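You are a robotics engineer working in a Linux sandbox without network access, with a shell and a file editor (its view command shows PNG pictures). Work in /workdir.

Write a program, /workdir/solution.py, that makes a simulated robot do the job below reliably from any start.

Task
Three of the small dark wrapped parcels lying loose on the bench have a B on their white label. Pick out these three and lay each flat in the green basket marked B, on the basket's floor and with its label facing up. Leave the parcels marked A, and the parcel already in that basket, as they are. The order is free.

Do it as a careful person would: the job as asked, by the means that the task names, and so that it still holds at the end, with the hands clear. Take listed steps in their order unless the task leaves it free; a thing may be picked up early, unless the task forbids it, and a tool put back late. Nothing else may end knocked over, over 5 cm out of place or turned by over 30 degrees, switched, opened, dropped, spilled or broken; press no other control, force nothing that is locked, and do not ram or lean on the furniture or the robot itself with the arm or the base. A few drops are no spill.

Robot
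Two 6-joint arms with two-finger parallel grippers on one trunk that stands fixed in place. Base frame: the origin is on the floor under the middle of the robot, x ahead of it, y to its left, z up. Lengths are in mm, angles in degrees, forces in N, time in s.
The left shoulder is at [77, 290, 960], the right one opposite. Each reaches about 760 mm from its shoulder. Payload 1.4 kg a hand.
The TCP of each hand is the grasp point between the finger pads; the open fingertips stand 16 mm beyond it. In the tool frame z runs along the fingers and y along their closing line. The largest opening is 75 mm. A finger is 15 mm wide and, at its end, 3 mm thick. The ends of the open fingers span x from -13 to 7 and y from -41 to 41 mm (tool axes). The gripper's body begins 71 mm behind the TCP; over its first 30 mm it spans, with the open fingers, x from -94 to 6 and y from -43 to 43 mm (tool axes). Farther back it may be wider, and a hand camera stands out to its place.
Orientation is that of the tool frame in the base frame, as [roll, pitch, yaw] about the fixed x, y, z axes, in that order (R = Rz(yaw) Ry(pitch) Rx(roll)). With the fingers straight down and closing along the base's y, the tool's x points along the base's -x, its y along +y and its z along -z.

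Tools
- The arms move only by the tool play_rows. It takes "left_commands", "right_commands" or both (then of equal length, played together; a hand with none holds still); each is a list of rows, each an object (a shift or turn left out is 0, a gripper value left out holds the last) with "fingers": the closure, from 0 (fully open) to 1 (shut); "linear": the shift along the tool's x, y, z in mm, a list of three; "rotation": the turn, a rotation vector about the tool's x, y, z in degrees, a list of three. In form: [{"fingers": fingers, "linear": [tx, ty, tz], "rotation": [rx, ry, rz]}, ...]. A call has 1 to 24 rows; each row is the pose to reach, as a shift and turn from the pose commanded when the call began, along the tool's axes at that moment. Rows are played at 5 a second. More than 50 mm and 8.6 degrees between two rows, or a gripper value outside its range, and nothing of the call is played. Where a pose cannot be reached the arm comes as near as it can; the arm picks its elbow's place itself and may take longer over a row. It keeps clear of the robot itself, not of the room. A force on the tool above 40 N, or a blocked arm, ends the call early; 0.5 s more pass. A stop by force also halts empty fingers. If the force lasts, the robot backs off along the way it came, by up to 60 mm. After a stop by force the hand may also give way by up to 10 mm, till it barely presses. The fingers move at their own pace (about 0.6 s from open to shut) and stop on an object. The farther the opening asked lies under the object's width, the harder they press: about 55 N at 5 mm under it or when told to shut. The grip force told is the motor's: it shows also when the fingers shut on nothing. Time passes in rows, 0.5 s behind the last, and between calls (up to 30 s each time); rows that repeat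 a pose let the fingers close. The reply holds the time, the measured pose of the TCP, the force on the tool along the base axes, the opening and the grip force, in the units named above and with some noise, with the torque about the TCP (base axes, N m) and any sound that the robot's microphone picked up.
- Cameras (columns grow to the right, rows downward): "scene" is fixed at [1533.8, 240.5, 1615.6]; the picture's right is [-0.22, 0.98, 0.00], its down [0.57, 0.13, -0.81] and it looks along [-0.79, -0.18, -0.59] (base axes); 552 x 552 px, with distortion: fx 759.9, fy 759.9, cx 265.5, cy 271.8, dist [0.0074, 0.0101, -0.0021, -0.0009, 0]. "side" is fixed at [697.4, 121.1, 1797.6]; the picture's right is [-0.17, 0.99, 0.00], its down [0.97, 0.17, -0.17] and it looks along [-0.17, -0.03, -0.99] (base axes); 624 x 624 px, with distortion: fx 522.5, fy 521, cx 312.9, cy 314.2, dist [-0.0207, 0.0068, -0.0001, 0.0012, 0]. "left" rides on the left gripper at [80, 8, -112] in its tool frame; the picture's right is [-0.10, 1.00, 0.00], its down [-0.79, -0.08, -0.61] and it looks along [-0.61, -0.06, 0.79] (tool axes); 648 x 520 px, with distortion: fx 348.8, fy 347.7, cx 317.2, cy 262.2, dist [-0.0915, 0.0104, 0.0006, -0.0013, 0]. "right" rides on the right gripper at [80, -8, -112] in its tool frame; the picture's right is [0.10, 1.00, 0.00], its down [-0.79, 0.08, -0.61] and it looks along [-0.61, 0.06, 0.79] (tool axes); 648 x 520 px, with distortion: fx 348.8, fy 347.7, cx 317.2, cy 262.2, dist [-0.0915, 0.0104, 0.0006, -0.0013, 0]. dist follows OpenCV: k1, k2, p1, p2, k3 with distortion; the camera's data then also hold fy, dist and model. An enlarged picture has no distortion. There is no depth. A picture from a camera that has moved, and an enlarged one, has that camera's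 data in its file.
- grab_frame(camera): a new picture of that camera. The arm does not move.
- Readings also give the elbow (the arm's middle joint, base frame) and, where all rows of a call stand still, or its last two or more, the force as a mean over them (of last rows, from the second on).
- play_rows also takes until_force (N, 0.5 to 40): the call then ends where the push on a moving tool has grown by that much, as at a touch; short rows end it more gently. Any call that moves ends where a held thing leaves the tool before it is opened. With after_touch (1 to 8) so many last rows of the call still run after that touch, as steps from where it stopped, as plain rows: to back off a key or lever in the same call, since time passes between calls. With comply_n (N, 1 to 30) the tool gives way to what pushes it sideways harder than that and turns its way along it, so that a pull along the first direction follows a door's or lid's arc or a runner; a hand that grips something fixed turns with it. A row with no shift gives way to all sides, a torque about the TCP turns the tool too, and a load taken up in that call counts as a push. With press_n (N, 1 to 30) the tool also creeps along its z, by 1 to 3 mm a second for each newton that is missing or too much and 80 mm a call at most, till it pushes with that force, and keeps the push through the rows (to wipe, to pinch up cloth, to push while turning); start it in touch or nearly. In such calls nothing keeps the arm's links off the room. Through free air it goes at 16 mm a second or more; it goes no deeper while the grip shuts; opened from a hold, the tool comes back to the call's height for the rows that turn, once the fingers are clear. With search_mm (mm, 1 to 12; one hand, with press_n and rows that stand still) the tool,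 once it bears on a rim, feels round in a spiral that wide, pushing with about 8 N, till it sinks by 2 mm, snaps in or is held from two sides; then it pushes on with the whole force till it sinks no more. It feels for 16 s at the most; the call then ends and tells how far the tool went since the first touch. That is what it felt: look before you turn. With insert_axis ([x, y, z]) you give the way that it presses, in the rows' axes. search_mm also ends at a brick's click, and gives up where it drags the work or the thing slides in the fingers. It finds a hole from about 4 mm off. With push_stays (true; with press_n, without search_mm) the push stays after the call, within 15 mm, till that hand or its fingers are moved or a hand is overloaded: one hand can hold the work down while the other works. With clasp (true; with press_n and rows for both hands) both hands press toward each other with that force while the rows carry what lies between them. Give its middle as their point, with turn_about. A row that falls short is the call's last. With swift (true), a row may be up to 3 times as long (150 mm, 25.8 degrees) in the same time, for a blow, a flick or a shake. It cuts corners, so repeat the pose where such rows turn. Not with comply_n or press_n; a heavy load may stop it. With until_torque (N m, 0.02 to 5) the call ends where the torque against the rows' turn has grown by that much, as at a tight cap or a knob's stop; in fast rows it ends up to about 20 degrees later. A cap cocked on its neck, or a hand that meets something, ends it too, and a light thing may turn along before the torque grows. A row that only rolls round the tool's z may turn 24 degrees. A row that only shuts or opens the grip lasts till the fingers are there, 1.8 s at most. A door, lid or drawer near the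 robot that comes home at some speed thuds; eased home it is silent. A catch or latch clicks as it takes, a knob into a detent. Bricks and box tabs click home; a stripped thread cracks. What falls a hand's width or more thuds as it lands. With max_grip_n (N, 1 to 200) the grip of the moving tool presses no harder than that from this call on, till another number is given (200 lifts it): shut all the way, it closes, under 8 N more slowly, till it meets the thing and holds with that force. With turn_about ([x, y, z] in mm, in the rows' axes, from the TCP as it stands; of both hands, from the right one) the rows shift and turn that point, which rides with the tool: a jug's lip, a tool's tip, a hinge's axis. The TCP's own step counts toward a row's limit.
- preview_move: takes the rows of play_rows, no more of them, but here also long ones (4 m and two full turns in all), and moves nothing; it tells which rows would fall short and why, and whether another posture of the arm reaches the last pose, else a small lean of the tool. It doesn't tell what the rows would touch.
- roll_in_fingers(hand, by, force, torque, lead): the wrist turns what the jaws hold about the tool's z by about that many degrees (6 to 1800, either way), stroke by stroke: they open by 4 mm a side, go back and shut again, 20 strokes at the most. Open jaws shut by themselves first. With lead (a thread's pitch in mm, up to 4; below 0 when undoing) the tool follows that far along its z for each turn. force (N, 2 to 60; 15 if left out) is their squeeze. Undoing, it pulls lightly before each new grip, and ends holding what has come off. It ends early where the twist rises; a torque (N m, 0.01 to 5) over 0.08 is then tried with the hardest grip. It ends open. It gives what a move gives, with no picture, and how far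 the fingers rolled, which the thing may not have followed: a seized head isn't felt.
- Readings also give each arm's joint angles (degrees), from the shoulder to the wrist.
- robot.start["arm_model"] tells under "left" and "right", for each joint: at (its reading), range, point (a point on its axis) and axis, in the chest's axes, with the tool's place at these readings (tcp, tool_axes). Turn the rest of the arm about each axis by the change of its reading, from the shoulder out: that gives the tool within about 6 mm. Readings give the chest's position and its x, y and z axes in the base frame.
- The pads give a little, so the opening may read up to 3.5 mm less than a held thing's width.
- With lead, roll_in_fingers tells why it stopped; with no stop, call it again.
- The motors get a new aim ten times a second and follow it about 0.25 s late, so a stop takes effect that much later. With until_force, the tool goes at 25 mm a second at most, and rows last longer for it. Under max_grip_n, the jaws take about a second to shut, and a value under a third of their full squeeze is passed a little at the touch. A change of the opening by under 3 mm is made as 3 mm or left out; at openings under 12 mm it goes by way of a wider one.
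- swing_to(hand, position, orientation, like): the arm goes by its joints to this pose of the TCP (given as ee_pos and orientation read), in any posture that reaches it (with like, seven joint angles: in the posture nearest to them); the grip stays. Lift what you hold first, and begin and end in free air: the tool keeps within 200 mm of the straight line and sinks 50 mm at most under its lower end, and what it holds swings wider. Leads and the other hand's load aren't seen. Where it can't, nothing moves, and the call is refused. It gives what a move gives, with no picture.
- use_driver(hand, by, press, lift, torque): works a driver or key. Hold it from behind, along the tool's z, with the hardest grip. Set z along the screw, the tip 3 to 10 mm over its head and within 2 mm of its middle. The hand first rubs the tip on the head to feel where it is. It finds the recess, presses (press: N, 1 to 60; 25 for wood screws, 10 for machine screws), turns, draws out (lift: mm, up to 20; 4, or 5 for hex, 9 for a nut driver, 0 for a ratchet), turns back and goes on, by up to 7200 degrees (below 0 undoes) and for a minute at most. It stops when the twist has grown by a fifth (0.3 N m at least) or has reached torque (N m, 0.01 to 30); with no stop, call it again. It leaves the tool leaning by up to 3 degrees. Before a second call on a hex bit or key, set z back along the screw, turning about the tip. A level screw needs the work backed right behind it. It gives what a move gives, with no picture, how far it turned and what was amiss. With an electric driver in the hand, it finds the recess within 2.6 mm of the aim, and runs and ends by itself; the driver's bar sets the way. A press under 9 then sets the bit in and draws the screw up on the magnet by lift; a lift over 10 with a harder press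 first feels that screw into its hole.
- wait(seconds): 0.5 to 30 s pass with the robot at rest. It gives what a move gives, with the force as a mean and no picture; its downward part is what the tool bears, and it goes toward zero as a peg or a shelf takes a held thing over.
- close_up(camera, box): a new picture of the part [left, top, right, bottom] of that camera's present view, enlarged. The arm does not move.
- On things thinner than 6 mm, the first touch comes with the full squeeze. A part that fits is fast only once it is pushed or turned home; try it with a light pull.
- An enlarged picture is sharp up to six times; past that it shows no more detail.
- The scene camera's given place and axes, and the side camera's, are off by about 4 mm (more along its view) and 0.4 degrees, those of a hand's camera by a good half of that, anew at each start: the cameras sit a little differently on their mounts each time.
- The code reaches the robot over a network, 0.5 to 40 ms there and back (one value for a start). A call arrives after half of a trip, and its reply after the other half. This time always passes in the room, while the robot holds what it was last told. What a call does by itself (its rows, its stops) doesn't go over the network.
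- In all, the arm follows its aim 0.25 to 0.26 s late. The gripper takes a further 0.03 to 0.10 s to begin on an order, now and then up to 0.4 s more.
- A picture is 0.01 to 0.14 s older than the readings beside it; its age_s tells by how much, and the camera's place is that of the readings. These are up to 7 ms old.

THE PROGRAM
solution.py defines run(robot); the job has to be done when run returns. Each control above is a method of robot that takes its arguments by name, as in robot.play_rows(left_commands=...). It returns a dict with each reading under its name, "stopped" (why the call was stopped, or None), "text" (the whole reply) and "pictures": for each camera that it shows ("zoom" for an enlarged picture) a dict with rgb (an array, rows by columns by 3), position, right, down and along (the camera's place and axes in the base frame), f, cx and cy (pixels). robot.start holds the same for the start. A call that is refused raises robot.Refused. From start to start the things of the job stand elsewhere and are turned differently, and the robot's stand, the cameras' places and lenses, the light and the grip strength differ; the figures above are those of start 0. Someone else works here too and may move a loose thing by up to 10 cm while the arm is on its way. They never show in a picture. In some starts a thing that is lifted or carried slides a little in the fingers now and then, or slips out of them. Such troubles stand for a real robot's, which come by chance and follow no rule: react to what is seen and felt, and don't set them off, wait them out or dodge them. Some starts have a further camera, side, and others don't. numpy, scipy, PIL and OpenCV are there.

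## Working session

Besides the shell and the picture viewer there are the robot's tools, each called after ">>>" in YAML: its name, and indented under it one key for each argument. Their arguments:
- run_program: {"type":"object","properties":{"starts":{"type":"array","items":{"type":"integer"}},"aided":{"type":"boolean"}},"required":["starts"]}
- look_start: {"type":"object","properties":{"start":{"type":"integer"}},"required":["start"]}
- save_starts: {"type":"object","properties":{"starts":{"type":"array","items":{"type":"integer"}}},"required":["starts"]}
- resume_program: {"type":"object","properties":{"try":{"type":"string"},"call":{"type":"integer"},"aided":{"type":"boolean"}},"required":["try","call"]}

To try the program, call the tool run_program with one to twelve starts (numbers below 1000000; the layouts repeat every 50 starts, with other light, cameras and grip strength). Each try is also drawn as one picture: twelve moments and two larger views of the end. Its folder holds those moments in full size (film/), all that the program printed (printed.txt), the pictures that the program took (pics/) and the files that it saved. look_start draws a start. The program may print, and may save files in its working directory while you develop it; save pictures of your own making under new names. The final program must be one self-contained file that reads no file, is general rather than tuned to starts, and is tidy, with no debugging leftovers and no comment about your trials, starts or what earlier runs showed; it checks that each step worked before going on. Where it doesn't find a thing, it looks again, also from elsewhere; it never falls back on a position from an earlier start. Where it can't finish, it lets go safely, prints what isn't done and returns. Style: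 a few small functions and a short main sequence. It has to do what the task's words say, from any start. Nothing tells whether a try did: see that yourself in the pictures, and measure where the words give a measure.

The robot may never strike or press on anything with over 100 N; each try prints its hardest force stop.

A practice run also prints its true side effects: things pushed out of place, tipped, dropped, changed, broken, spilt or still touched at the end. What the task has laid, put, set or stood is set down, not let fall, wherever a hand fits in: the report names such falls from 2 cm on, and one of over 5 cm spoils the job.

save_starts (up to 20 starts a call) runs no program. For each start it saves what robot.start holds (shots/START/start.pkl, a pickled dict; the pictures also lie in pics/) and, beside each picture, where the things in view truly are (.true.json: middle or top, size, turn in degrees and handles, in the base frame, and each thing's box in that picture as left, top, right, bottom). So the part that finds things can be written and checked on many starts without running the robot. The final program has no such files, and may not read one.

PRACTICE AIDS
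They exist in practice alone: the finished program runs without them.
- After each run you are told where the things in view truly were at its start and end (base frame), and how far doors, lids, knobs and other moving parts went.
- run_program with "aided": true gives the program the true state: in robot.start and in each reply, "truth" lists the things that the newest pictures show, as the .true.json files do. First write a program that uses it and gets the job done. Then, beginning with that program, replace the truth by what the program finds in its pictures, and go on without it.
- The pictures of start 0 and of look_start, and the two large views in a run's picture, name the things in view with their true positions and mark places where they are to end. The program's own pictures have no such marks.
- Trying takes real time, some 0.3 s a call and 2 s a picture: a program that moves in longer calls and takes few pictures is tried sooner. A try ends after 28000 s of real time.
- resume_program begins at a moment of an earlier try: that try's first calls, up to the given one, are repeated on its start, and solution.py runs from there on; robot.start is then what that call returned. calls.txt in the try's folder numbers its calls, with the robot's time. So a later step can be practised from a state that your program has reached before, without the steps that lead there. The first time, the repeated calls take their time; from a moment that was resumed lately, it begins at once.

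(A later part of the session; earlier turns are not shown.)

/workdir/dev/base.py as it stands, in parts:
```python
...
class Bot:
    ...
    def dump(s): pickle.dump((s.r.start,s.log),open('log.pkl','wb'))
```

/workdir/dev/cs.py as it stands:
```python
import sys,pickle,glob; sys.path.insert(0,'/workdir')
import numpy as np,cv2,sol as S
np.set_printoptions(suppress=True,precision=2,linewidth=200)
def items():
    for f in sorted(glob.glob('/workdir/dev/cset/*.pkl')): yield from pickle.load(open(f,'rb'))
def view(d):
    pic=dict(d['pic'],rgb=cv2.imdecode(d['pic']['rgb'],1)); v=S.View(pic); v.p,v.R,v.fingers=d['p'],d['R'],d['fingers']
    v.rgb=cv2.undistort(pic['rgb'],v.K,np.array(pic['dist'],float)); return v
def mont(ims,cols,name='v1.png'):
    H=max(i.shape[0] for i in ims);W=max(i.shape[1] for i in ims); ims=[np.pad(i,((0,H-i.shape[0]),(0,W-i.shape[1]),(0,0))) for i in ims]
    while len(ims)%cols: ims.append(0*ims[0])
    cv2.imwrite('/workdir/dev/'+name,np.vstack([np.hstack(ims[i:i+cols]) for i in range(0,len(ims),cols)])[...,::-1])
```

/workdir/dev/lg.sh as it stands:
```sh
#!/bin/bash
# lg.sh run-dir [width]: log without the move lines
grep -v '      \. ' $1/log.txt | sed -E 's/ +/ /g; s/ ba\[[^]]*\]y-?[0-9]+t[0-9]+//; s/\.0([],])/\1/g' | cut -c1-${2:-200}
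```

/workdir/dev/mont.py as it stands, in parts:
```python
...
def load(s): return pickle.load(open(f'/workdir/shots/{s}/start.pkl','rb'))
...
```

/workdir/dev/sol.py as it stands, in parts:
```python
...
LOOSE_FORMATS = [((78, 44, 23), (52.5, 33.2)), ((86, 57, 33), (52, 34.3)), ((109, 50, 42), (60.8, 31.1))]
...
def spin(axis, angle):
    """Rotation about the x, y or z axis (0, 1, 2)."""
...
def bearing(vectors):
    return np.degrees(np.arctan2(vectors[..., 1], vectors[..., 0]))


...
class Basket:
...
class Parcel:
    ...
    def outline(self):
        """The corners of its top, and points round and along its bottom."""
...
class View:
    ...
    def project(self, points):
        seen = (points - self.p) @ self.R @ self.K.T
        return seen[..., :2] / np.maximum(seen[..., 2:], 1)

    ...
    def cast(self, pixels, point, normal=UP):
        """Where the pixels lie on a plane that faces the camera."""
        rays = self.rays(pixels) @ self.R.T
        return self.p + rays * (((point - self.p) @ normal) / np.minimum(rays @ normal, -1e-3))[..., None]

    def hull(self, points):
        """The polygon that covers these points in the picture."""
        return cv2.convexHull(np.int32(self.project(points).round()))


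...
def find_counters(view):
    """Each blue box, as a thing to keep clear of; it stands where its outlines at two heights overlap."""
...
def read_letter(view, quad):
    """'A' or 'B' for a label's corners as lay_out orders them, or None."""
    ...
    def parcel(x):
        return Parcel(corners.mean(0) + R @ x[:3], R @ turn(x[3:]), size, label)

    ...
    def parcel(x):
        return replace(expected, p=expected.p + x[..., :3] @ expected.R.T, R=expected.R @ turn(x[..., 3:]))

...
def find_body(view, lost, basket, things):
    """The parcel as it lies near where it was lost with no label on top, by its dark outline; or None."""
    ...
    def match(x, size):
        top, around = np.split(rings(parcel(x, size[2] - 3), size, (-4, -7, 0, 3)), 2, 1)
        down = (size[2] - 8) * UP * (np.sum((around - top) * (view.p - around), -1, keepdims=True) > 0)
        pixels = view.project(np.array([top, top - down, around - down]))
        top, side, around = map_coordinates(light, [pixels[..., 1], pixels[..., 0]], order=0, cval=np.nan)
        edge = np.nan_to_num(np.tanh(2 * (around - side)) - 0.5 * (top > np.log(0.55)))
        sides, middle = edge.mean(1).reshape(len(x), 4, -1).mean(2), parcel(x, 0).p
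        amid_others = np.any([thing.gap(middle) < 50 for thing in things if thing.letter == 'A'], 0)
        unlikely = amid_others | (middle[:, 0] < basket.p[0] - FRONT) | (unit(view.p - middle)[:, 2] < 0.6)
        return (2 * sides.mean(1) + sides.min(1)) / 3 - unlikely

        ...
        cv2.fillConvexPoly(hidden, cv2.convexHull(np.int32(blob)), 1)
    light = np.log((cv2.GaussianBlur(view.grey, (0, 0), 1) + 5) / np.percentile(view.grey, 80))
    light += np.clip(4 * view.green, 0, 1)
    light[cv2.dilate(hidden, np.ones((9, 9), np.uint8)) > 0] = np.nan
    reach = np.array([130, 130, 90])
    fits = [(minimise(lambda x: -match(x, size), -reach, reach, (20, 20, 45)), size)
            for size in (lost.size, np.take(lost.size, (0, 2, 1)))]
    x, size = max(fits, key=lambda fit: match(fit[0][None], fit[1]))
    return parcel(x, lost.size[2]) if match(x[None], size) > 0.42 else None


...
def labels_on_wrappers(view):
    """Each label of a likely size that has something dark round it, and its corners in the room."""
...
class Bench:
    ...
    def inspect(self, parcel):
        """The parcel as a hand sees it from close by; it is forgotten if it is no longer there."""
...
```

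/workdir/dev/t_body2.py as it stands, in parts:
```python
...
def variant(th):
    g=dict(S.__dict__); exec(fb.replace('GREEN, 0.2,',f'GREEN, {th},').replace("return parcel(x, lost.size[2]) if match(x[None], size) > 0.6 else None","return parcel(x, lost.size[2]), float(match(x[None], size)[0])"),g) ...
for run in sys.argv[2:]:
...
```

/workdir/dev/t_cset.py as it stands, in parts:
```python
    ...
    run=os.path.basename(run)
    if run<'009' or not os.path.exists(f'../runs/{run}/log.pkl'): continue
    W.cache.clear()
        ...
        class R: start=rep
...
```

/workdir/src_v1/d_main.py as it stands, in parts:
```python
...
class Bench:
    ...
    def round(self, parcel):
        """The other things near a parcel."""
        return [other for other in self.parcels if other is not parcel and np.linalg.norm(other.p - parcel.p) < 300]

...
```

>>> run_program:
  starts: [200,208,209,210,213,215,218,219,220,222,227,228]
  aided: true

```text
start 200: the program ran to its end; ended at 726 s after 358 calls; force stops 0; side effects: inbound parcel tipped; picture: runs/027_start200/film.png
truly, at the start (base frame, mm): 8 by 4 by 2 cm boxed parcel middle [511.0, 343.0, 762.0], turned 163.0 degrees; basket middle [640.0, -20.0, 800.0], turned -90.0 degrees; 9 by 6 by 3 cm bundled parcel middle [696.0, 297.0, 767.0], turned -115.0 degrees; 11 by 5 by 4 cm bundled parcel middle [480.0, -337.0, 771.0], turned 144.0 degrees; unsealed soft mailer middle [570.0, 568.0, 765.0], turned -90.0 degrees
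truly, at the end (base frame, mm): 8 by 4 by 2 cm boxed parcel middle [563.0, -80.0, 765.0], turned 176.0 degrees; basket middle [640.0, -20.0, 800.0], turned -90.0 degrees; 9 by 6 by 3 cm bundled parcel middle [566.0, 0.0, 770.0], turned -178.0 degrees; 11 by 5 by 4 cm bundled parcel middle [645.0, -371.0, 775.0], turned -175.0 degrees; unsealed soft mailer middle [570.0, 568.0, 765.0], turned -90.0 degrees
truly, parts that move: parcel counter add key slides from 0 (shut) to 2 (open) mm: -0 at the start, -0 to -0 on the way, -0 at the end; parcel counter clear key slides from 0 (shut) to 2 (open) mm: -0 at the start, -0 to -0 on the way, -0 at the end; label printer print key slides from 0 (shut) to 2 (open) mm: -0 at the start, -0 to -0 on the way, -0 at the end; label printer power key slides from 0 (shut) to 2 (open) mm: -0 at the start, -0 to -0 on the way, -0 at the end; label printer lid turns from 0 (shut) to 105 (open) degrees: -0 at the start, -0 to -0 on the way, -0 at the end; top pedestal drawer slides from 0 (shut) to 455 (open) mm: 0 at the start, 0 to 0 on the way, 0 at the end; parcel scale tare button slides from 0 (shut) to 2 (open) mm: -0 at the start, -0 to -0 on the way, -0 at the end
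Trying again: the parcel slipped out.
Not done: 1 of the parcels marked B not seen flat and label up in the basket.

start 208: the program ran to its end; ended at 173 s after 120 calls; force stops 0; side effects: none; picture: runs/027_start208/film.png
truly, at the start (base frame, mm): 8 by 4 by 2 cm boxed parcel middle [445.0, 236.0, 762.0], turned -3.0 degrees; basket middle [640.0, -70.0, 800.0], turned -90.0 degrees; 9 by 6 by 3 cm bundled parcel middle [585.0, 173.0, 767.0], turned -177.0 degrees; 11 by 5 by 4 cm bundled parcel middle [555.0, -409.0, 771.0], turned 121.0 degrees
truly, at the end (base frame, mm): 8 by 4 by 2 cm boxed parcel middle [539.0, -56.0, 765.0], turned -13.0 degrees; basket middle [640.0, -70.0, 800.0], turned -90.0 degrees; 9 by 6 by 3 cm bundled parcel middle [609.0, -33.0, 770.0], turned 98.0 degrees; 11 by 5 by 4 cm bundled parcel middle [569.0, -119.0, 775.0], turned 168.0 degrees; unsealed soft mailer middle [570.0, 518.0, 765.0], turned -90.0 degrees
truly, parts that move: parcel counter add key slides from 0 (shut) to 2 (open) mm: -0 at the start, -0 to -0 on the way, -0 at the end; parcel counter clear key slides from 0 (shut) to 2 (open) mm: -0 at the start, -0 to -0 on the way, -0 at the end; label printer print key slides from 0 (shut) to 2 (open) mm: -0 at the start, -0 to -0 on the way, -0 at the end
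Trying again: the parcel is not under the hand.
Trying again: a parcel is not where it was.
All parcels marked B lie flat and label up in the basket.

start 209: the program ran to its end; ended at 200 s after 114 calls; force stops 0; side effects: none; picture: runs/027_start209/film.png
truly, at the start (base frame, mm): 8 by 4 by 2 cm boxed parcel middle [535.0, 309.0, 762.0], turned 107.0 degrees; basket middle [640.0, -20.0, 800.0], turned -90.0 degrees; 9 by 6 by 3 cm bundled parcel middle [695.0, 207.0, 767.0], turned -85.0 degrees; 11 by 5 by 4 cm bundled parcel middle [570.0, -357.0, 771.0], turned 87.0 degrees; unsealed soft mailer middle [570.0, 568.0, 765.0], turned -90.0 degrees
truly, at the end (base frame, mm): 8 by 4 by 2 cm boxed parcel middle [565.0, -60.0, 765.0], turned 179.0 degrees; basket middle [640.0, -20.0, 800.0], turned -90.0 degrees; 9 by 6 by 3 cm bundled parcel middle [559.0, 20.0, 770.0], turned -8.0 degrees; 11 by 5 by 4 cm bundled parcel middle [637.0, -69.0, 775.0], turned -92.0 degrees; unsealed soft mailer middle [570.0, 568.0, 765.0], turned -90.0 degrees
truly, parts that move: parcel counter add key slides from 0 (shut) to 2 (open) mm: -0 at the start, -0 to -0 on the way, -0 at the end; parcel counter clear key slides from 0 (shut) to 2 (open) mm: -0 at the start, -0 to -0 on the way, -0 at the end; label printer print key slides from 0 (shut) to 2 (open) mm: -0 at the start, -0 to -0 on the way, -0 at the end; label printer power key slides from 0 (shut) to 2 (open) mm: -0 at the start, -0 to -0 on the way, -0 at the end; top pedestal drawer slides from 0 (shut) to 455 (open) mm: 0 at the start, 0 to 0 on the way, 0 at the end; parcel scale tare button slides from 0 (shut) to 2 (open) mm: -0 at the start, -0 to -0 on the way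, -0 at the end; label printer lid turns from 0 (shut) to 105 (open) degrees: -0 at the start, -0 to -0 on the way, -0 at the end
All parcels marked B lie flat and label up in the basket.

start 210: the program ran to its end; ended at 297 s after 181 calls; force stops 0; side effects: none; picture: runs/027_start210/film.png
truly, at the start (base frame, mm): 8 by 4 by 2 cm boxed parcel middle [489.0, 180.0, 762.0], turned 160.0 degrees; basket middle [640.0, -70.0, 800.0], turned -90.0 degrees; 9 by 6 by 3 cm bundled parcel middle [750.0, 173.0, 767.0], turned 127.0 degrees; 11 by 5 by 4 cm bundled parcel middle [619.0, -316.0, 771.0], turned -127.0 degrees; unsealed soft mailer middle [570.0, 518.0, 765.0], turned -90.0 degrees
truly, at the end (base frame, mm): 8 by 4 by 2 cm boxed parcel middle [625.0, -21.0, 765.0], turned 108.0 degrees; basket middle [640.0, -70.0, 800.0], turned -90.0 degrees; 9 by 6 by 3 cm bundled parcel middle [554.0, -57.0, 770.0], turned -174.0 degrees; 11 by 5 by 4 cm bundled parcel middle [571.0, -120.0, 775.0], turned -165.0 degrees; unsealed soft mailer middle [570.0, 518.0, 765.0], turned -90.0 degrees
truly, parts that move: parcel counter add key slides from 0 (shut) to 2 (open) mm: -0 at the start, -0 to -0 on the way, -0 at the end; parcel counter clear key slides from 0 (shut) to 2 (open) mm: -0 at the start, -0 to -0 on the way, -0 at the end; label printer print key slides from 0 (shut) to 2 (open) mm: -0 at the start, -0 to -0 on the way, -0 at the end; label printer power key slides from 0 (shut) to 2 (open) mm: -0 at the start, -0 to -0 on the way, -0 at the end; parcel scale tare button slides from 0 (shut) to 2 (open) mm: -0 at the start, -0 to -0 on the way, -0 at the end; label printer lid turns from 0 (shut) to 105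 (open) degrees: -0 at the start, -0 to -0 on the way, -0 at the end
Trying again: the parcel is not under the hand.
Trying again: a parcel is not where it was.
Trying again: a parcel is not where it was.
Trying again: a parcel is not where it was.
All parcels marked B lie flat and label up in the basket.

start 213: the program ran to its end; ended at 154 s after 103 calls; force stops 0; side effects: none; picture: runs/027_start213/film.png
truly, at the start (base frame, mm): 8 by 4 by 2 cm boxed parcel middle [384.0, 121.0, 762.0], turned -36.0 degrees; basket middle [540.0, -70.0, 800.0], turned -90.0 degrees; 9 by 6 by 3 cm bundled parcel middle [574.0, 173.0, 767.0], turned 25.0 degrees; 11 by 5 by 4 cm bundled parcel middle [395.0, -303.0, 771.0], turned 41.0 degrees; 13 by 7 by 5 cm bundled parcel middle [625.0, -34.0, 778.0], turned -90.0 degrees
truly, at the end (base frame, mm): 8 by 4 by 2 cm boxed parcel middle [456.0, -122.0, 765.0], turned 6.0 degrees; basket middle [540.0, -70.0, 800.0], turned -90.0 degrees; 9 by 6 by 3 cm bundled parcel middle [468.0, -30.0, 770.0], turned -13.0 degrees; 11 by 5 by 4 cm bundled parcel middle [544.0, -104.0, 775.0], turned 95.0 degrees; unsealed soft mailer middle [470.0, 518.0, 765.0], turned -90.0 degrees; 13 by 6 by 4 cm bundled parcel middle [626.0, -491.0, 772.0], turned -62.0 degrees
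truly, parts that move: parcel counter add key slides from 0 (shut) to 2 (open) mm: -0 at the start, -0 to -0 on the way, -0 at the end; parcel counter clear key slides from 0 (shut) to 2 (open) mm: -0 at the start, -0 to -0 on the way, -0 at the end; label printer print key slides from 0 (shut) to 2 (open) mm: -0 at the start, -0 to -0 on the way, -0 at the end; bag sealer time dial turns from -60 (shut) to 60 (open) degrees: -60 at the start, -60 to -60 on the way, -60 at the end; parcel scale tare button slides from 0 (shut) to 2 (open) mm: -0 at the start, -0 to -0 on the way, -0 at the end; label printer lid turns from 0 (shut) to 105 (open) degrees: -0 at the start, -0 to -0 on the way, -0 at the end; label printer power key slides from 0 (shut) to 2 (open) mm: -0 at the start, -0 to -0 on the way, -0 at the end
All parcels marked B lie flat and label up in the basket.

start 215: the program ran to its end; ended at 150 s after 96 calls; force stops 0; side effects: none; picture: runs/027_start215/film.png
truly, at the start (base frame, mm): 8 by 4 by 2 cm boxed parcel middle [430.0, 263.0, 762.0], turned -116.0 degrees; basket middle [590.0, 30.0, 800.0], turned -90.0 degrees; 9 by 6 by 3 cm bundled parcel middle [515.0, 241.0, 767.0], turned 80.0 degrees; 11 by 5 by 4 cm bundled parcel middle [491.0, -254.0, 771.0], turned 127.0 degrees; 13 by 7 by 5 cm bundled parcel middle [675.0, 66.0, 778.0], turned -90.0 degrees
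truly, at the end (base frame, mm): 8 by 4 by 2 cm boxed parcel middle [515.0, 71.0, 765.0], turned 94.0 degrees; basket middle [590.0, 30.0, 800.0], turned -90.0 degrees; 9 by 6 by 3 cm bundled parcel middle [589.0, 64.0, 770.0], turned -88.0 degrees; 11 by 5 by 4 cm bundled parcel middle [524.0, -23.0, 775.0], turned -165.0 degrees; unsealed soft mailer middle [520.0, 618.0, 765.0], turned -90.0 degrees
truly, parts that move: parcel counter add key slides from 0 (shut) to 2 (open) mm: -0 at the start, -0 to -0 on the way, -0 at the end; parcel counter clear key slides from 0 (shut) to 2 (open) mm: -0 at the start, -0 to -0 on the way, -0 at the end; label printer print key slides from 0 (shut) to 2 (open) mm: -0 at the start, -0 to -0 on the way, -0 at the end
All parcels marked B lie flat and label up in the basket.

start 218: the program ran to its end; ended at 188 s after 121 calls; force stops 0; side effects: none; picture: runs/027_start218/film.png
truly, at the start (base frame, mm): 8 by 4 by 2 cm boxed parcel middle [568.0, 221.0, 762.0], turned 157.0 degrees; basket middle [640.0, -20.0, 800.0], turned -90.0 degrees; 9 by 6 by 3 cm bundled parcel middle [716.0, 271.0, 767.0], turned 136.0 degrees; 11 by 5 by 4 cm bundled parcel middle [498.0, -317.0, 771.0], turned 65.0 degrees; unsealed soft mailer middle [570.0, 568.0, 765.0], turned -90.0 degrees
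truly, at the end (base frame, mm): 8 by 4 by 2 cm boxed parcel middle [569.0, -67.0, 765.0], turned 179.0 degrees; basket middle [640.0, -20.0, 800.0], turned -90.0 degrees; 9 by 6 by 3 cm bundled parcel middle [556.0, 1.0, 770.0], turned 177.0 degrees; 11 by 5 by 4 cm bundled parcel middle [635.0, -63.0, 775.0], turned 93.0 degrees; unsealed soft mailer middle [570.0, 568.0, 765.0], turned -90.0 degrees
truly, parts that move: parcel counter add key slides from 0 (shut) to 2 (open) mm: -0 at the start, -0 to -0 on the way, -0 at the end; parcel counter clear key slides from 0 (shut) to 2 (open) mm: -0 at the start, -0 to -0 on the way, -0 at the end; label printer print key slides from 0 (shut) to 2 (open) mm: -0 at the start, -0 to -0 on the way, -0 at the end; label printer lid turns from 0 (shut) to 105 (open) degrees: -0 at the start, -0 to -0 on the way, -0 at the end; parcel scale tare button slides from 0 (shut) to 2 (open) mm: -0 at the start, -0 to -0 on the way, -0 at the end; label printer power key slides from 0 (shut) to 2 (open) mm: -0 at the start, -0 to -0 on the way, -0 at the end
All parcels marked B lie flat and label up in the basket.

start 219: the program ran to its end; ended at 220 s after 142 calls; force stops 0; side effects: none; picture: runs/027_start219/film.png
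truly, at the start (base frame, mm): 8 by 4 by 2 cm boxed parcel middle [455.0, 233.0, 762.0], turned -114.0 degrees; basket middle [540.0, -70.0, 800.0], turned -90.0 degrees; 9 by 6 by 3 cm bundled parcel middle [645.0, 111.0, 767.0], turned -1.0 degrees; 11 by 5 by 4 cm bundled parcel middle [511.0, -375.0, 771.0], turned -71.0 degrees; unsealed soft mailer middle [470.0, 518.0, 765.0], turned -90.0 degrees; 13 by 7 by 5 cm bundled parcel middle [625.0, -34.0, 778.0], turned -90.0 degrees
truly, at the end (base frame, mm): 8 by 4 by 2 cm boxed parcel middle [543.0, -31.0, 765.0], turned 94.0 degrees; basket middle [539.0, -70.0, 800.0], turned -90.0 degrees; 9 by 6 by 3 cm bundled parcel middle [464.0, -29.0, 770.0], turned -87.0 degrees; 11 by 5 by 4 cm bundled parcel middle [489.0, -121.0, 775.0], turned 21.0 degrees; unsealed soft mailer middle [470.0, 518.0, 765.0], turned -90.0 degrees; 13 by 6 by 4 cm bundled parcel middle [626.0, -491.0, 772.0], turned -62.0 degrees
truly, parts that move: parcel counter add key slides from 0 (shut) to 2 (open) mm: -0 at the start, -0 to -0 on the way, -0 at the end; parcel counter clear key slides from 0 (shut) to 2 (open) mm: -0 at the start, -0 to -0 on the way, -0 at the end; label printer print key slides from 0 (shut) to 2 (open) mm: -0 at the start, -0 to -0 on the way, -0 at the end; parcel scale tare button slides from 0 (shut) to 2 (open) mm: -0 at the start, -0 to -0 on the way, -0 at the end; label printer power key slides from 0 (shut) to 2 (open) mm: -0 at the start, -0 to -0 on the way, -0 at the end
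Trying again: the parcel slipped out.
All parcels marked B lie flat and label up in the basket.

start 220: the program ran to its end; ended at 178 s after 117 calls; force stops 0; side effects: none; picture: runs/027_start220/film.png
truly, at the start (base frame, mm): 8 by 4 by 2 cm boxed parcel middle [366.0, 312.0, 762.0], turned -155.0 degrees; basket middle [540.0, -20.0, 800.0], turned -90.0 degrees; 9 by 6 by 3 cm bundled parcel middle [587.0, 333.0, 767.0], turned 83.0 degrees; 11 by 5 by 4 cm bundled parcel middle [421.0, -238.0, 771.0], turned -85.0 degrees; unsealed soft mailer middle [470.0, 568.0, 765.0], turned -90.0 degrees; 13 by 7 by 5 cm bundled parcel middle [625.0, 16.0, 778.0], turned -90.0 degrees
truly, at the end (base frame, mm): 8 by 4 by 2 cm boxed parcel middle [469.0, 23.0, 765.0], turned 102.0 degrees; basket middle [540.0, -20.0, 800.0], turned -90.0 degrees; 9 by 6 by 3 cm bundled parcel middle [462.0, -57.0, 770.0], turned 1.0 degrees; 11 by 5 by 4 cm bundled parcel middle [541.0, -48.0, 775.0], turned 90.0 degrees; unsealed soft mailer middle [470.0, 568.0, 765.0], turned -90.0 degrees; 13 by 6 by 4 cm bundled parcel middle [626.0, -441.0, 772.0], turned -62.0 degrees
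truly, parts that move: parcel counter add key slides from 0 (shut) to 2 (open) mm: -0 at the start, -0 to -0 on the way, -0 at the end; parcel counter clear key slides from 0 (shut) to 2 (open) mm: -0 at the start, -0 to -0 on the way, -0 at the end; label printer print key slides from 0 (shut) to 2 (open) mm: -0 at the start, -0 to -0 on the way, -0 at the end; label printer power key slides from 0 (shut) to 2 (open) mm: -0 at the start, -0 to -0 on the way, -0 at the end; label printer lid turns from 0 (shut) to 105 (open) degrees: -0 at the start, -0 to -0 on the way, -0 at the end; parcel scale tare button slides from 0 (shut) to 2 (open) mm: -0 at the start, -0 to -0 on the way, -0 at the end; top pedestal drawer slides from 0 (shut) to 455 (open) mm: 0 at the start, 0 to 0 on the way, 0 at the end
Trying again: the parcel is not under the hand.
Trying again: a parcel is not where it was.
All parcels marked B lie flat and label up in the basket.

start 222: the program ran to its end; ended at 211 s after 127 calls; force stops 0; side effects: none; picture: runs/027_start222/film.png
truly, at the start (base frame, mm): 8 by 4 by 2 cm boxed parcel middle [364.0, 210.0, 762.0], turned 141.0 degrees; basket middle [540.0, -20.0, 800.0], turned -90.0 degrees; 9 by 6 by 3 cm bundled parcel middle [623.0, 286.0, 767.0], turned -158.0 degrees; 11 by 5 by 4 cm bundled parcel middle [513.0, -213.0, 771.0], turned -161.0 degrees; 13 by 7 by 5 cm bundled parcel middle [625.0, 16.0, 778.0], turned -90.0 degrees
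truly, at the end (base frame, mm): 8 by 4 by 2 cm boxed parcel middle [461.0, 20.0, 765.0], turned 84.0 degrees; basket middle [540.0, -20.0, 800.0], turned -90.0 degrees; 9 by 6 by 3 cm bundled parcel middle [470.0, -63.0, 770.0], turned -178.0 degrees; 11 by 5 by 4 cm bundled parcel middle [543.0, -34.0, 775.0], turned -94.0 degrees; unsealed soft mailer middle [470.0, 568.0, 765.0], turned -90.0 degrees; 13 by 6 by 4 cm bundled parcel middle [626.0, -441.0, 772.0], turned -62.0 degrees
truly, parts that move: parcel counter add key slides from 0 (shut) to 2 (open) mm: -0 at the start, -0 to -0 on the way, -0 at the end; parcel counter clear key slides from 0 (shut) to 2 (open) mm: -0 at the start, -0 to -0 on the way, -0 at the end; label printer print key slides from 0 (shut) to 2 (open) mm: -0 at the start, -0 to -0 on the way, -0 at the end; label printer lid turns from 0 (shut) to 105 (open) degrees: -0 at the start, -0 to -0 on the way, -0 at the end; parcel scale tare button slides from 0 (shut) to 2 (open) mm: -0 at the start, -0 to -0 on the way, -0 at the end; label printer power key slides from 0 (shut) to 2 (open) mm: -0 at the start, -0 to -0 on the way, -0 at the end
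Trying again: the parcel is not under the hand.
Trying again: a parcel is not where it was.
All parcels marked B lie flat and label up in the basket.

start 227: the program ran to its end; ended at 144 s after 92 calls; force stops 0; side effects: none; picture: runs/027_start227/film.png
truly, at the start (base frame, mm): 8 by 4 by 2 cm boxed parcel middle [362.0, 240.0, 762.0], turned -27.0 degrees; basket middle [540.0, -20.0, 800.0], turned -90.0 degrees; 9 by 6 by 3 cm bundled parcel middle [672.0, 272.0, 767.0], turned -144.0 degrees; 11 by 5 by 4 cm bundled parcel middle [432.0, -377.0, 771.0], turned -134.0 degrees; 13 by 7 by 5 cm bundled parcel middle [625.0, 16.0, 778.0], turned -90.0 degrees
truly, at the end (base frame, mm): 8 by 4 by 2 cm boxed parcel middle [458.0, 32.0, 765.0], turned -73.0 degrees; basket middle [540.0, -20.0, 800.0], turned -90.0 degrees; 9 by 6 by 3 cm bundled parcel middle [538.0, 35.0, 770.0], turned 95.0 degrees; 11 by 5 by 4 cm bundled parcel middle [504.0, -53.0, 775.0], turned -173.0 degrees; unsealed soft mailer middle [470.0, 568.0, 765.0], turned -90.0 degrees; 13 by 6 by 4 cm bundled parcel middle [626.0, -441.0, 772.0], turned -62.0 degrees
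truly, parts that move: parcel counter add key slides from 0 (shut) to 2 (open) mm: -0 at the start, -0 to -0 on the way, -0 at the end; parcel counter clear key slides from 0 (shut) to 2 (open) mm: -0 at the start, -0 to -0 on the way, -0 at the end; label printer print key slides from 0 (shut) to 2 (open) mm: -0 at the start, -0 to -0 on the way, -0 at the end; label printer lid turns from 0 (shut) to 105 (open) degrees: -0 at the start, -0 to -0 on the way, -0 at the end; parcel scale tare button slides from 0 (shut) to 2 (open) mm: -0 at the start, -0 to -0 on the way, -0 at the end; label printer power key slides from 0 (shut) to 2 (open) mm: -0 at the start, -0 to -0 on the way, -0 at the end
All parcels marked B lie flat and label up in the basket.

start 228: the program ran to its end; ended at 165 s after 110 calls; force stops 0; side effects: none; picture: runs/027_start228/film.png
truly, at the start (base frame, mm): 8 by 4 by 2 cm boxed parcel middle [496.0, 181.0, 762.0], turned 24.0 degrees; basket middle [540.0, -20.0, 800.0], turned -90.0 degrees; 9 by 6 by 3 cm bundled parcel middle [571.0, 318.0, 767.0], turned -160.0 degrees; 11 by 5 by 4 cm bundled parcel middle [552.0, -193.0, 771.0], turned 180.0 degrees; unsealed soft mailer middle [470.0, 568.0, 765.0], turned -90.0 degrees; 13 by 7 by 5 cm bundled parcel middle [625.0, 16.0, 778.0], turned -90.0 degrees
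truly, at the end (base frame, mm): 8 by 4 by 2 cm boxed parcel middle [445.0, 31.0, 765.0], turned 1.0 degrees; basket middle [540.0, -20.0, 800.0], turned -90.0 degrees; 9 by 6 by 3 cm bundled parcel middle [529.0, 24.0, 770.0], turned 92.0 degrees; 11 by 5 by 4 cm bundled parcel middle [469.0, -60.0, 775.0], turned -180.0 degrees; unsealed soft mailer middle [470.0, 568.0, 765.0], turned -90.0 degrees; 13 by 6 by 4 cm bundled parcel middle [626.0, -441.0, 772.0], turned -62.0 degrees
truly, parts that move: parcel counter add key slides from 0 (shut) to 2 (open) mm: -0 at the start, -0 to -0 on the way, -0 at the end; parcel counter clear key slides from 0 (shut) to 2 (open) mm: -0 at the start, -0 to -0 on the way, -0 at the end; label printer lid turns from 0 (shut) to 105 (open) degrees: -0 at the start, -0 to -0 on the way, -0 at the end; label printer print key slides from 0 (shut) to 2 (open) mm: -0 at the start, -0 to -0 on the way, -0 at the end; label printer power key slides from 0 (shut) to 2 (open) mm: -0 at the start, -0 to -0 on the way, -0 at the end; parcel scale tare button slides from 0 (shut) to 2 (open) mm: -0 at the start, -0 to -0 on the way, -0 at the end
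All parcels marked B lie flat and label up in the basket.
```

```bash
cd /workdir; ls -la runs/027_start200 | head; dev/lg.sh runs/027_start200 600 | grep -v ' note $' | grep -v ' look ' | sed -E 's/err\[[^]]*\]//' | cut -c1-420 | awk 'NR>7 && NR<62' | grep -v 'note <loose [78]'
```

```text
total 128556
drwxr-xr-x   4 agent agent      4096 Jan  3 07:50 .
drwxr-xr-x 146 agent agent      4096 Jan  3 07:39 ..
-rw-r--r--   1 agent agent      7809 Jan  1  1970 calls.txt
drwxr-xr-x   2 agent agent      4096 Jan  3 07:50 film
-rw-r--r--   1 agent agent    904444 Jan  1  1970 film.png
-rw-r--r--   1 agent agent 130588042 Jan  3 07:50 log.pkl
-rw-r--r--   1 agent agent     44204 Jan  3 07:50 log.txt
drwxr-xr-x   2 agent agent     12288 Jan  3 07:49 pics
-rw-r--r--   1 agent agent       116 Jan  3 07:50 printed.txt
 19 28 plan_layout cost 5.2 grasp 0.3 [ 473.7 -335.7 777.1] [-36.1 25. 0. ] open 75.0 slot [-16.2 -31.7 87.4 26.2 -17.5] [5s]
 24 38 locate <loose 109 [ 479.9 -341.3 793. ] y144 t1> 
 27 43 plan_lift [ 88.9 0. 105.9] x -80 
 29 47 pick 8 [511, 343, 762]y163t0 9 [696, 297, 767]y-115t0 11[565, -340, 884]y144t9 11[788, -375, 779]y-143t18 11[832, -414, 763]y-133t0 8 [892, -234, 761]y-56t0 [15s]
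 30 50 !! place the parcel slipped out 8 [511, 343, 762]y163t0 9 [696, 297, 767]y-115t0 11[645, -371, 775]y-175t116 11[788, -375, 779]y-143t18 8 [892, -234, 761]y-56t0 11[832, -414, 763]y-133t0
 30 50 !! handle_next the parcel slipped out 8 [511, 343, 762]y163t0 9 [696, 297, 767]y-115t0 11[645, -371, 775]y-175t116 11[788, -375, 779]y-143t18 8 [892, -234, 761]y-56t0 11[832, -414, 763]y-133t0
 78 162 survey B[641.6 -21. ] <resident 131 [721.8 8.9 800.3] y89 t0> <loose 78 [506.2 340.7 775.2] y162 t0 m2.4> <loose 86 [694.8 300.4 789.1] y65 t0 m2.3> others [(858, -306), (876, -246), (561, 546), (856, -305), (825, -377), (828, 394), (741, -454), (823, -375), (813, -603)] | 8 [511, 343, 762]y163t0 9 [696, 297, 767]y-115t0 11[645, -371, 775]y-175t116 11[788, -375, 779]y-143t18 11[832, -414, 763]y-133t0 8 [892, 
 80 165 find_body NONE 
 82 167 find_body NONE 
 84 170 find_body NONE 
 86 172 find_body NONE 
 88 175 find_body NONE 
 90 179 find_body NONE 
 92 182 find_body NONE 
 94 185 find_body NONE 
 96 188 find_body NONE 
 99 196 plan_layout cost 1.7 grasp 0.3 [498. 343.4 774.2] [-17.5 25. 0. ] open 70.0 slot [-90.1 -55.5 -3.8 30. -15. ] 
 104 204 locate <loose 78 [507.1 345.1 774.2] y164 t2> 
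 107 210 plan_lift [ 59.9 -0.3 109.4] x -80 
 109 213 pick 8 [574, 338, 903]y163t2 9 [696, 297, 767]y-115t0 11[645, -371, 775]y-175t116 [16s]
 111 216 locate <loose 78 [552.6 -36. 918.4] y-8 t17> 
 111 216 check_hold was [-6.8 -0. -0.8] -156 now [-5.8 -0. -0.4] -151 
 119 226 place [552.1 -76.1 780.8] <released 78 [551.5 -76.5 777. ] y-4 t0> 8 [563, -80, 765]y176t0 9 [696, 297, 767]y-115t0 11[645, -371, 775]y-175t116 8 [892, -234, 761]y-56t0 11[788, -375, 779]y-143t18 11[832, -414, 763]y-133t0 [17s]
 119 226 handle_next [42s]
 125 236 note <settled 78 [559.7 -83.8 774.7] y176 t0 m1.9> 
 168 340 survey B[641.6 -21. ] <resident 131 [721.8 8.9 800.3] y89 t0> <settled 78 [559.7 -83.8 774.7] y176 t0 m1.9> <loose 86 [692.6 298. 787.5] y66 t0 m1.9> others [(858, -306), (876, -246), (856, -305), (566, 548), (822, -381), (825, -377), (833, 394), (744, -454), (827, -375), (816, -603)] | 8 [563, -80, 765]y176t0 9 [696, 297, 767]y-115t0 11[645, -371, 775]y-175t116 11[788, -375, 779]y-143t18 11[832, -414, 763]y
 170 342 find_body NONE 
 172 344 find_body NONE 
 174 347 find_body NONE 
 176 350 find_body NONE 
 178 353 find_body NONE 
 180 357 find_body NONE 
 182 360 find_body NONE 
 184 363 find_body NONE 
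 186 367 find_body NONE 
 189 376 plan_slide [693.6 300.9 801.8] -> [561. 311.6 801.8] [ 93.6 6.5 -30.3] 
 195 388 locate <loose 86 [695.3 302.3 790.3] y65 t1> 
 202 401 slide 8 [563, -80, 765]y176t0 9 [553, 307, 767]y-116t0 11[645, -371, 775]y-175t116 [22s]
 202 401 handle_next [29s]
```

```bash
cd /workdir/dev && grep -n -A6 ' plan_lift ' ../runs/027_start200/log.txt | head -8 | cut -c1-200; R=027_start200; OMP_NUM_THREADS=1 python pv.py 3 full $R:80 $R:84 $R:86 $R:66 $R:72 $R:78
```

```text
34:  27    43 plan_lift [ 88.9   0.  105.9] x -80 
35-  28    45      . r 6 [-16.   -1.9 -34.3]  [468.5, -333.5, 795.7] F [0.6, -0.2, -2.5] w 50.6 0.0  
36-  29    47      . r 7 [-108.2   53.2  -65.7]  [561.3, -334.1, 910.7] F [-10.5, -1.1, -2.0] w 46.4 20.6  
37-  29    47 pick 8 [511.0, 343.0, 762.0]y163t0 ba[640.0, -20.0, 800.0]y-90t0 9 [696.0, 297.0, 767.0]y-115t0 11[565.0, -340.0, 884.0]y144t9 11[788.0, -375.0, 779.0]y-143t18 11[832.0, -414.0, 763.0]y-
38-  30    50      . r 19 [140.7 229.  -76. ]  [578.5, -201.1, 911.3] F [-11.7, -2.6, -3.3] w 10.6 0.1 stopped in row 10 (right hand): the held thing left the tool; the commanded pose is now the measu
39-  30    50 !! place the parcel slipped out 8 [511.0, 343.0, 762.0]y163t0 ba[640.0, -20.0, 800.0]y-90t0 9 [696.0, 297.0, 767.0]y-115t0 11[645.0, -371.0, 775.0]y-175t116 11[788.0, -375.0, 779.0]y-143
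40-  30    50 !! handle_next the parcel slipped out 8 [511.0, 343.0, 762.0]y163t0 ba[640.0, -20.0, 800.0]y-90t0 9 [696.0, 297.0, 767.0]y-115t0 11[645.0, -371.0, 775.0]y-175t116 11[788.0, -375.0, 779.0
--
```

View /workdir/dev/v1.png

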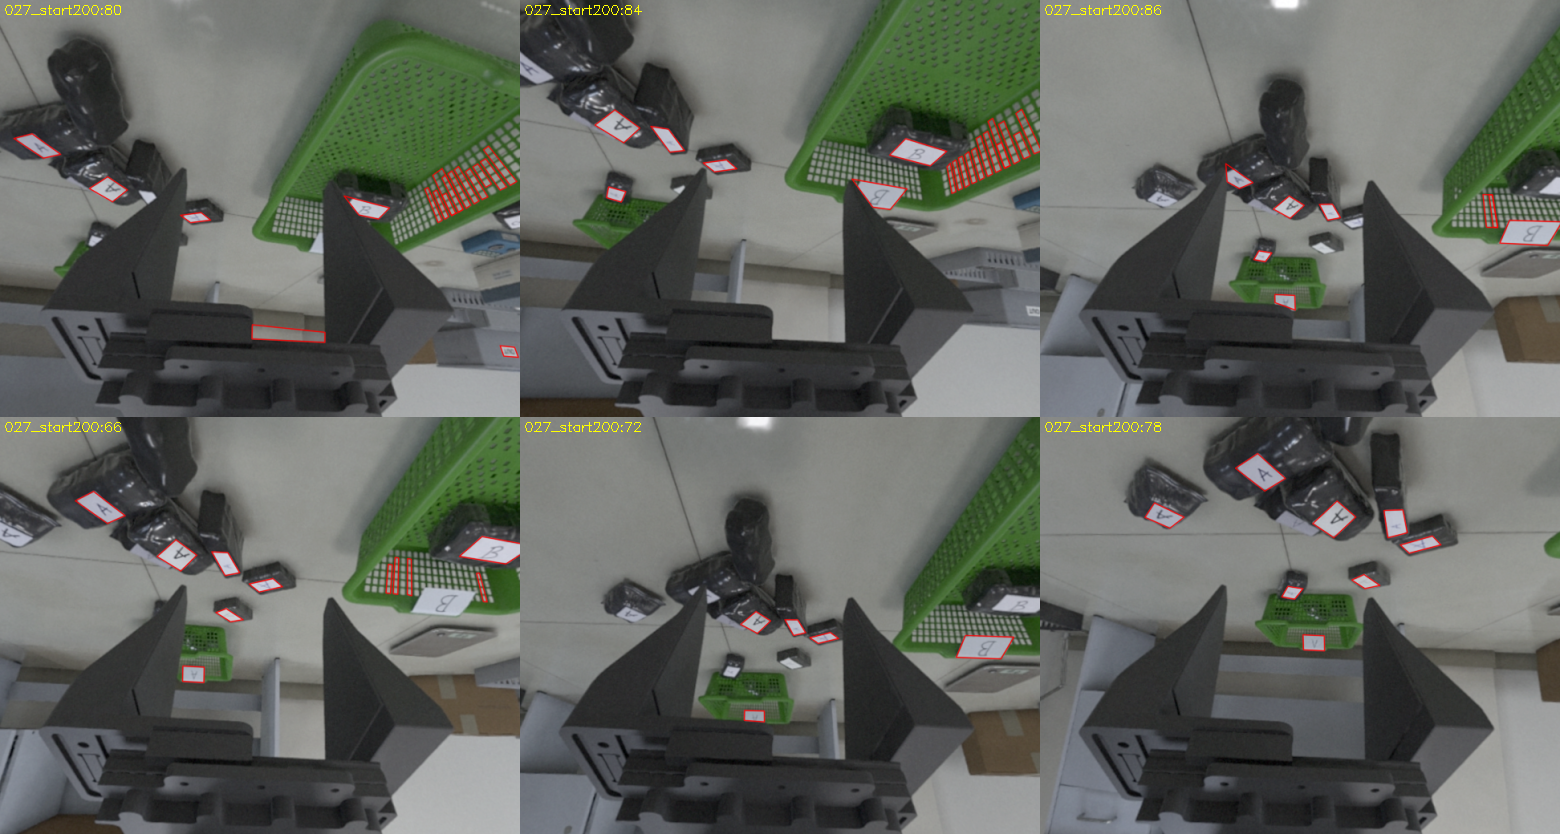

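```bash
cd /workdir/dev && sed -i "s/if run<'009' or/if run<'009' or os.path.exists(f'cset\/{run}.pkl') or/" t_cset.py && OMP_NUM_THREADS=1 python t_cset.py; cat > t_c8.py <<'E'
from cs import *
import inspect,re
src=inspect.getsource(S.find_body).replace("return parcel(x, lost.size[2]) if match(x[None], size) > 0.42 else None","return parcel(x, lost.size[2]), match(x[None], size), SIDES[-1]").replace("        amid_others =","        SIDES[:]=[sides]\n        amid_others =")
S.SIDES=[]; exec(src,S.__dict__)
D=pickle.load(open('cset/027_start200.pkl','rb')); ims=[]
for d in D:
    if d['call'] in (60,72,80,82,86,88,90,92,94,96):
        v=view(d); basket=S.Basket(np.r_[d['B'],0],S.spin(2,0))
        things=[S.Parcel(np.r_[p,797.],S.spin(2,y),(100,70,47),None,'other','A') for p,y in (((858,-306),0),((825,-377),40),((741,-454),-62))]
        f,m,s=S.find_body(v,S.Parcel(np.array([600,-340,780.]),np.eye(3),*S.LOOSE_FORMATS[2]),basket,things); print(d['call'],f.p,S.bearing(f.R[:,0]).round(),m,s)
        im=(255*(v.rgb/255)**.7).astype(np.uint8); cv2.polylines(im,[v.hull(f.outline())],True,(255,0,0)); ims.append(cv2.getRectSubPix(im,(240,240),tuple(map(float,v.project(f.p)))))
mont(ims,5)
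E
OMP_NUM_THREADS=1 python t_c8.py
```

```text
024_start172 0; 024_start173 0; 024_start201 0; 024_start202 0; 024_start203 0; 024_start206 0; 025_start204 15; 025_start205 20; 025_start207 18; 025_start212 82; 026_start172 58; 026_start173 12; 027_start200 99; 027_start208 11; 027_start209 7; 027_start210 21; 027_start213 6; 027_start215 6; 027_start218 7; 027_start219 9; 027_start220 10; 027_start222 15; 027_start227 6; 027_start228 6; 60 [ 637.42 -370.33  792.  ] 2.0 [0.31] [[0.21 0.14 0.53 0.7 ]]
72 [ 646.65 -375.09  792.  ] -2.0 [0.4] [[0.41 0.21 0.58 0.76]]
80 [ 637.63 -365.37  792.  ] 8.0 [0.41] [[0.33 0.24 0.65 0.74]]
82 [ 633.09 -368.12  792.  ] 8.0 [0.35] [[0.27 0.21 0.62 0.6 ]]
86 [ 646.39 -372.96  792.  ] 0.0 [0.39] [[0.47 0.17 0.56 0.79]]
88 [ 706.66 -324.89  792.  ] -85.0 [0.05] [[0.02 0.   0.   0.29]]
90 [ 634.96 -373.39  792.  ] 1.0 [0.35] [[0.39 0.18 0.58 0.61]]
92 [ 657.89 -304.11  792.  ] 21.0 [0.05] [[0.   0.17 0.14 0.  ]]
94 [ 622.61 -375.21  792.  ] 7.0 [0.21] [[0.54 0.25 0.47 0.  ]]
96 [ 730.   -293.24  792.  ] 33.0 [0.] [[0.   0.01 0.02 0.  ]]
```

View /workdir/dev/v1.png

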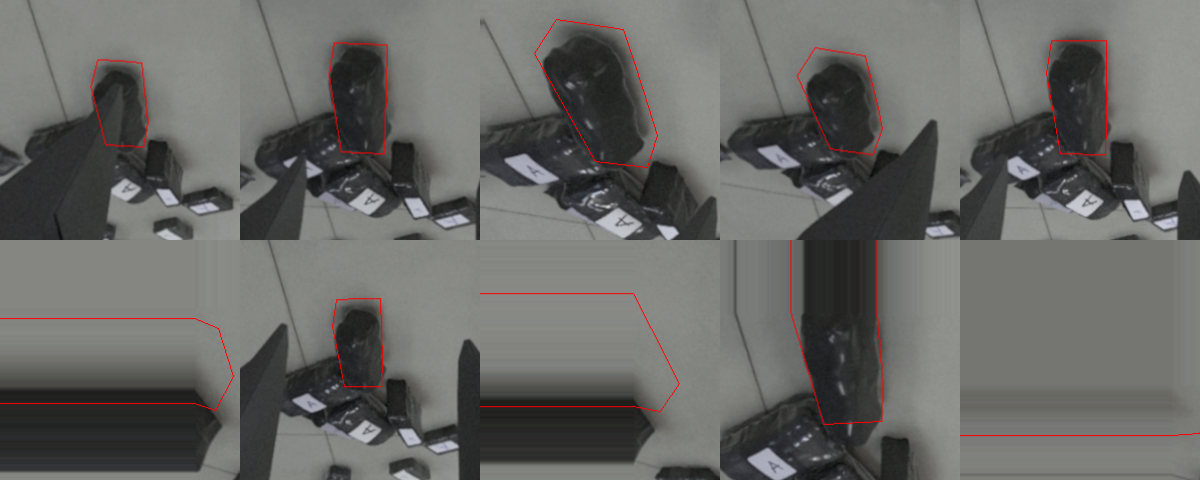

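```bash
cd /workdir/dev && cat > fbs.py <<'E'
from cs import *
import inspect,re
src=re.sub(r"return parcel\(x, lost.size\[2\]\) if match.*","return parcel(x, lost.size[2]), float(match(x[None], size)[0])",inspect.getsource(S.find_body)); exec(src,S.__dict__)
def crop(v,f,t):
    im=(255*(v.rgb/255)**.7).astype(np.uint8); cv2.polylines(im,[v.hull(f.outline())],True,(255,0,0))
    im=cv2.getRectSubPix(im,(200,160),tuple(map(float,v.project(f.p)))); cv2.putText(im,t,(2,12),0,.38,(255,255,0)); return im
E
cat > t_c9.py <<'E'
from fbs import *
part=int(sys.argv[1]); out=[]
for f in sorted(glob.glob('../runs/024*/probe.pkl'))[part::2]:
    for d in pickle.load(open(f,'rb')):
        d['pic']=dict(d['pic'],rgb=cv2.imencode('.png',d['pic']['rgb'])[1]); v=view(d); basket=S.Basket(d['B'],np.eye(3)); things=[S.Parcel(**{k:x for k,x in t.items() if k!='misfit'}) for t in d['things']]
        for k in range(3):
            q,m=S.find_body(v,S.Parcel(d['B']+(*d['site'],775),np.eye(3),*S.LOOSE_FORMATS[k]),basket,things); r=(q.p-d['B'])[:2].round()
            out.append((m,k,r,crop(v,q,f'{m:.2f} k{k} {r} b{d["back"]}')))
pickle.dump(out,open(f'c9_{part}.pkl','wb'))
E
export OMP_NUM_THREADS=1; (timeout 560 python t_c9.py 0 & timeout 560 python t_c9.py 1; wait); python - <<'E'
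from cs import *
o=sorted(pickle.load(open('c9_0.pkl','rb'))+pickle.load(open('c9_1.pkl','rb')),key=lambda e:-e[0])
for k in range(3): print(k,np.array([e[0] for e in o if e[1]==k][:12]))
mont([e[3] for e in o[:18]],6)
E
```

```text
0 [0.24 0.23 0.21 0.21 0.19 0.19 0.18 0.18 0.18 0.16 0.16 0.16]
1 [0.23 0.2  0.16 0.15 0.15 0.14 0.14 0.13 0.13 0.13 0.12 0.11]
2 [0.16 0.15 0.14 0.13 0.13 0.13 0.11 0.11 0.11 0.11 0.1  0.1 ]
```

View /workdir/dev/v1.png

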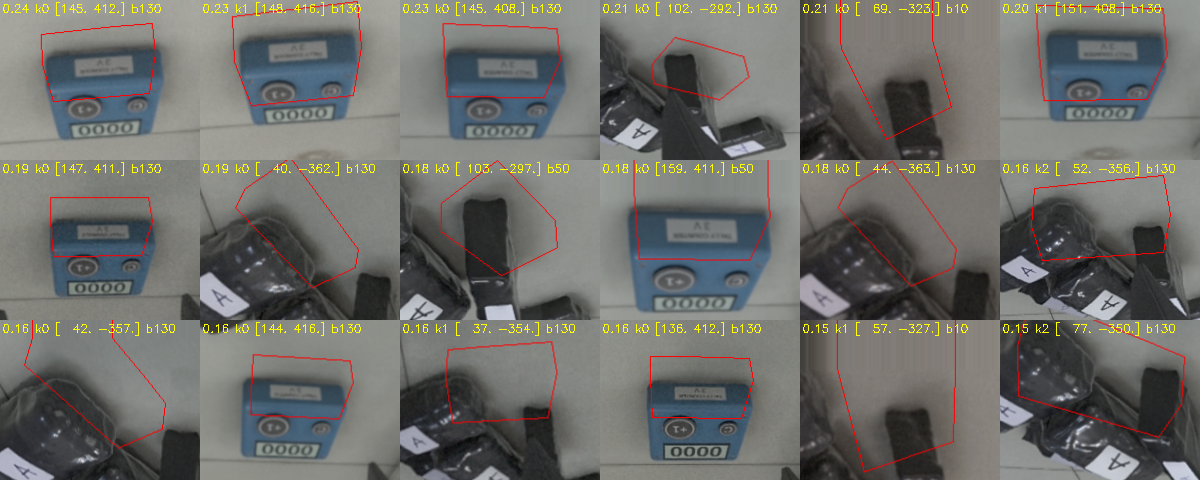

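```bash
cd /workdir/dev && cat > t_c10.py <<'E'
from fbs import *
part=int(sys.argv[1]); rng=np.random.default_rng(part); out=[]
for i,d in enumerate(items()):
    if i%2!=part or len(d['known'])<3: continue
    v=view(d); B=d['B']; off=np.r_[B-d['Bt'],0]; basket=S.Basket(np.r_[B,0],np.eye(3))
    things=[S.Parcel(np.array([*t['centre'][:2],t['foot_top_z'][1]])+off,S.spin(2,t.get('yaw',0)),*S.LOOSE_FORMATS[k]) for k,t in d['known'].items()]+[S.Parcel(np.r_[B+(80,30),801],S.spin(2,90),(131,71,48),state='resident')]
    things+=[S.Parcel(co.mean(0)+12*S.UP,S.spin(2,S.bearing(co[1]-co[0])),(100,70,47),None,'other','A') for q,co in S.labels_on_wrappers(v) if S.read_letter(v,q)=='A']
    things+=[S.Parcel(np.r_[B+p,797.],S.spin(2,y),(100,70,47),None,'other','A') for p,y in (((-77,568),90),((184,-357),40),((100,-433),-62))]+list(S.find_counters(v))
    c=v.cast(np.array([324+rng.uniform(-150,150),rng.uniform(60,220)]),780*S.UP); k=rng.integers(3)
    if abs(c[1]-B[1])>600: continue
    q,m=S.find_body(v,S.Parcel(c,np.eye(3),*S.LOOSE_FORMATS[k]),basket,things); r=(q.p[:2]-B).round()
    out.append((m,k,r,crop(v,q,f'{m:.2f} k{k} {r} {d["run"][9:]}:{d["call"]}') if m>.2 else None))
pickle.dump(out,open(f'c9_{part}.pkl','wb'))
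E
export OMP_NUM_THREADS=1; (timeout 570 python t_c10.py 0 & timeout 570 python t_c10.py 1; wait); python - <<'E'
from cs import *
o=sorted(pickle.load(open('c9_0.pkl','rb'))+pickle.load(open('c9_1.pkl','rb')),key=lambda e:-e[0]); print(len(o))
for k in range(3): print(k,np.array([e[0] for e in o if e[1]==k][:14]))
mont([e[3] for e in o[:18] if e[3] is not None],6)
E
```

```text
963
0 [0.48 0.44 0.36 0.28 0.27 0.26 0.25 0.23 0.22 0.21 0.21 0.2  0.2  0.2 ]
1 [0.29 0.22 0.22 0.22 0.21 0.21 0.2  0.2  0.19 0.19 0.19 0.19 0.19 0.19]
2 [0.23 0.22 0.21 0.21 0.21 0.2  0.2  0.19 0.19 0.18 0.18 0.18 0.18 0.18]
```

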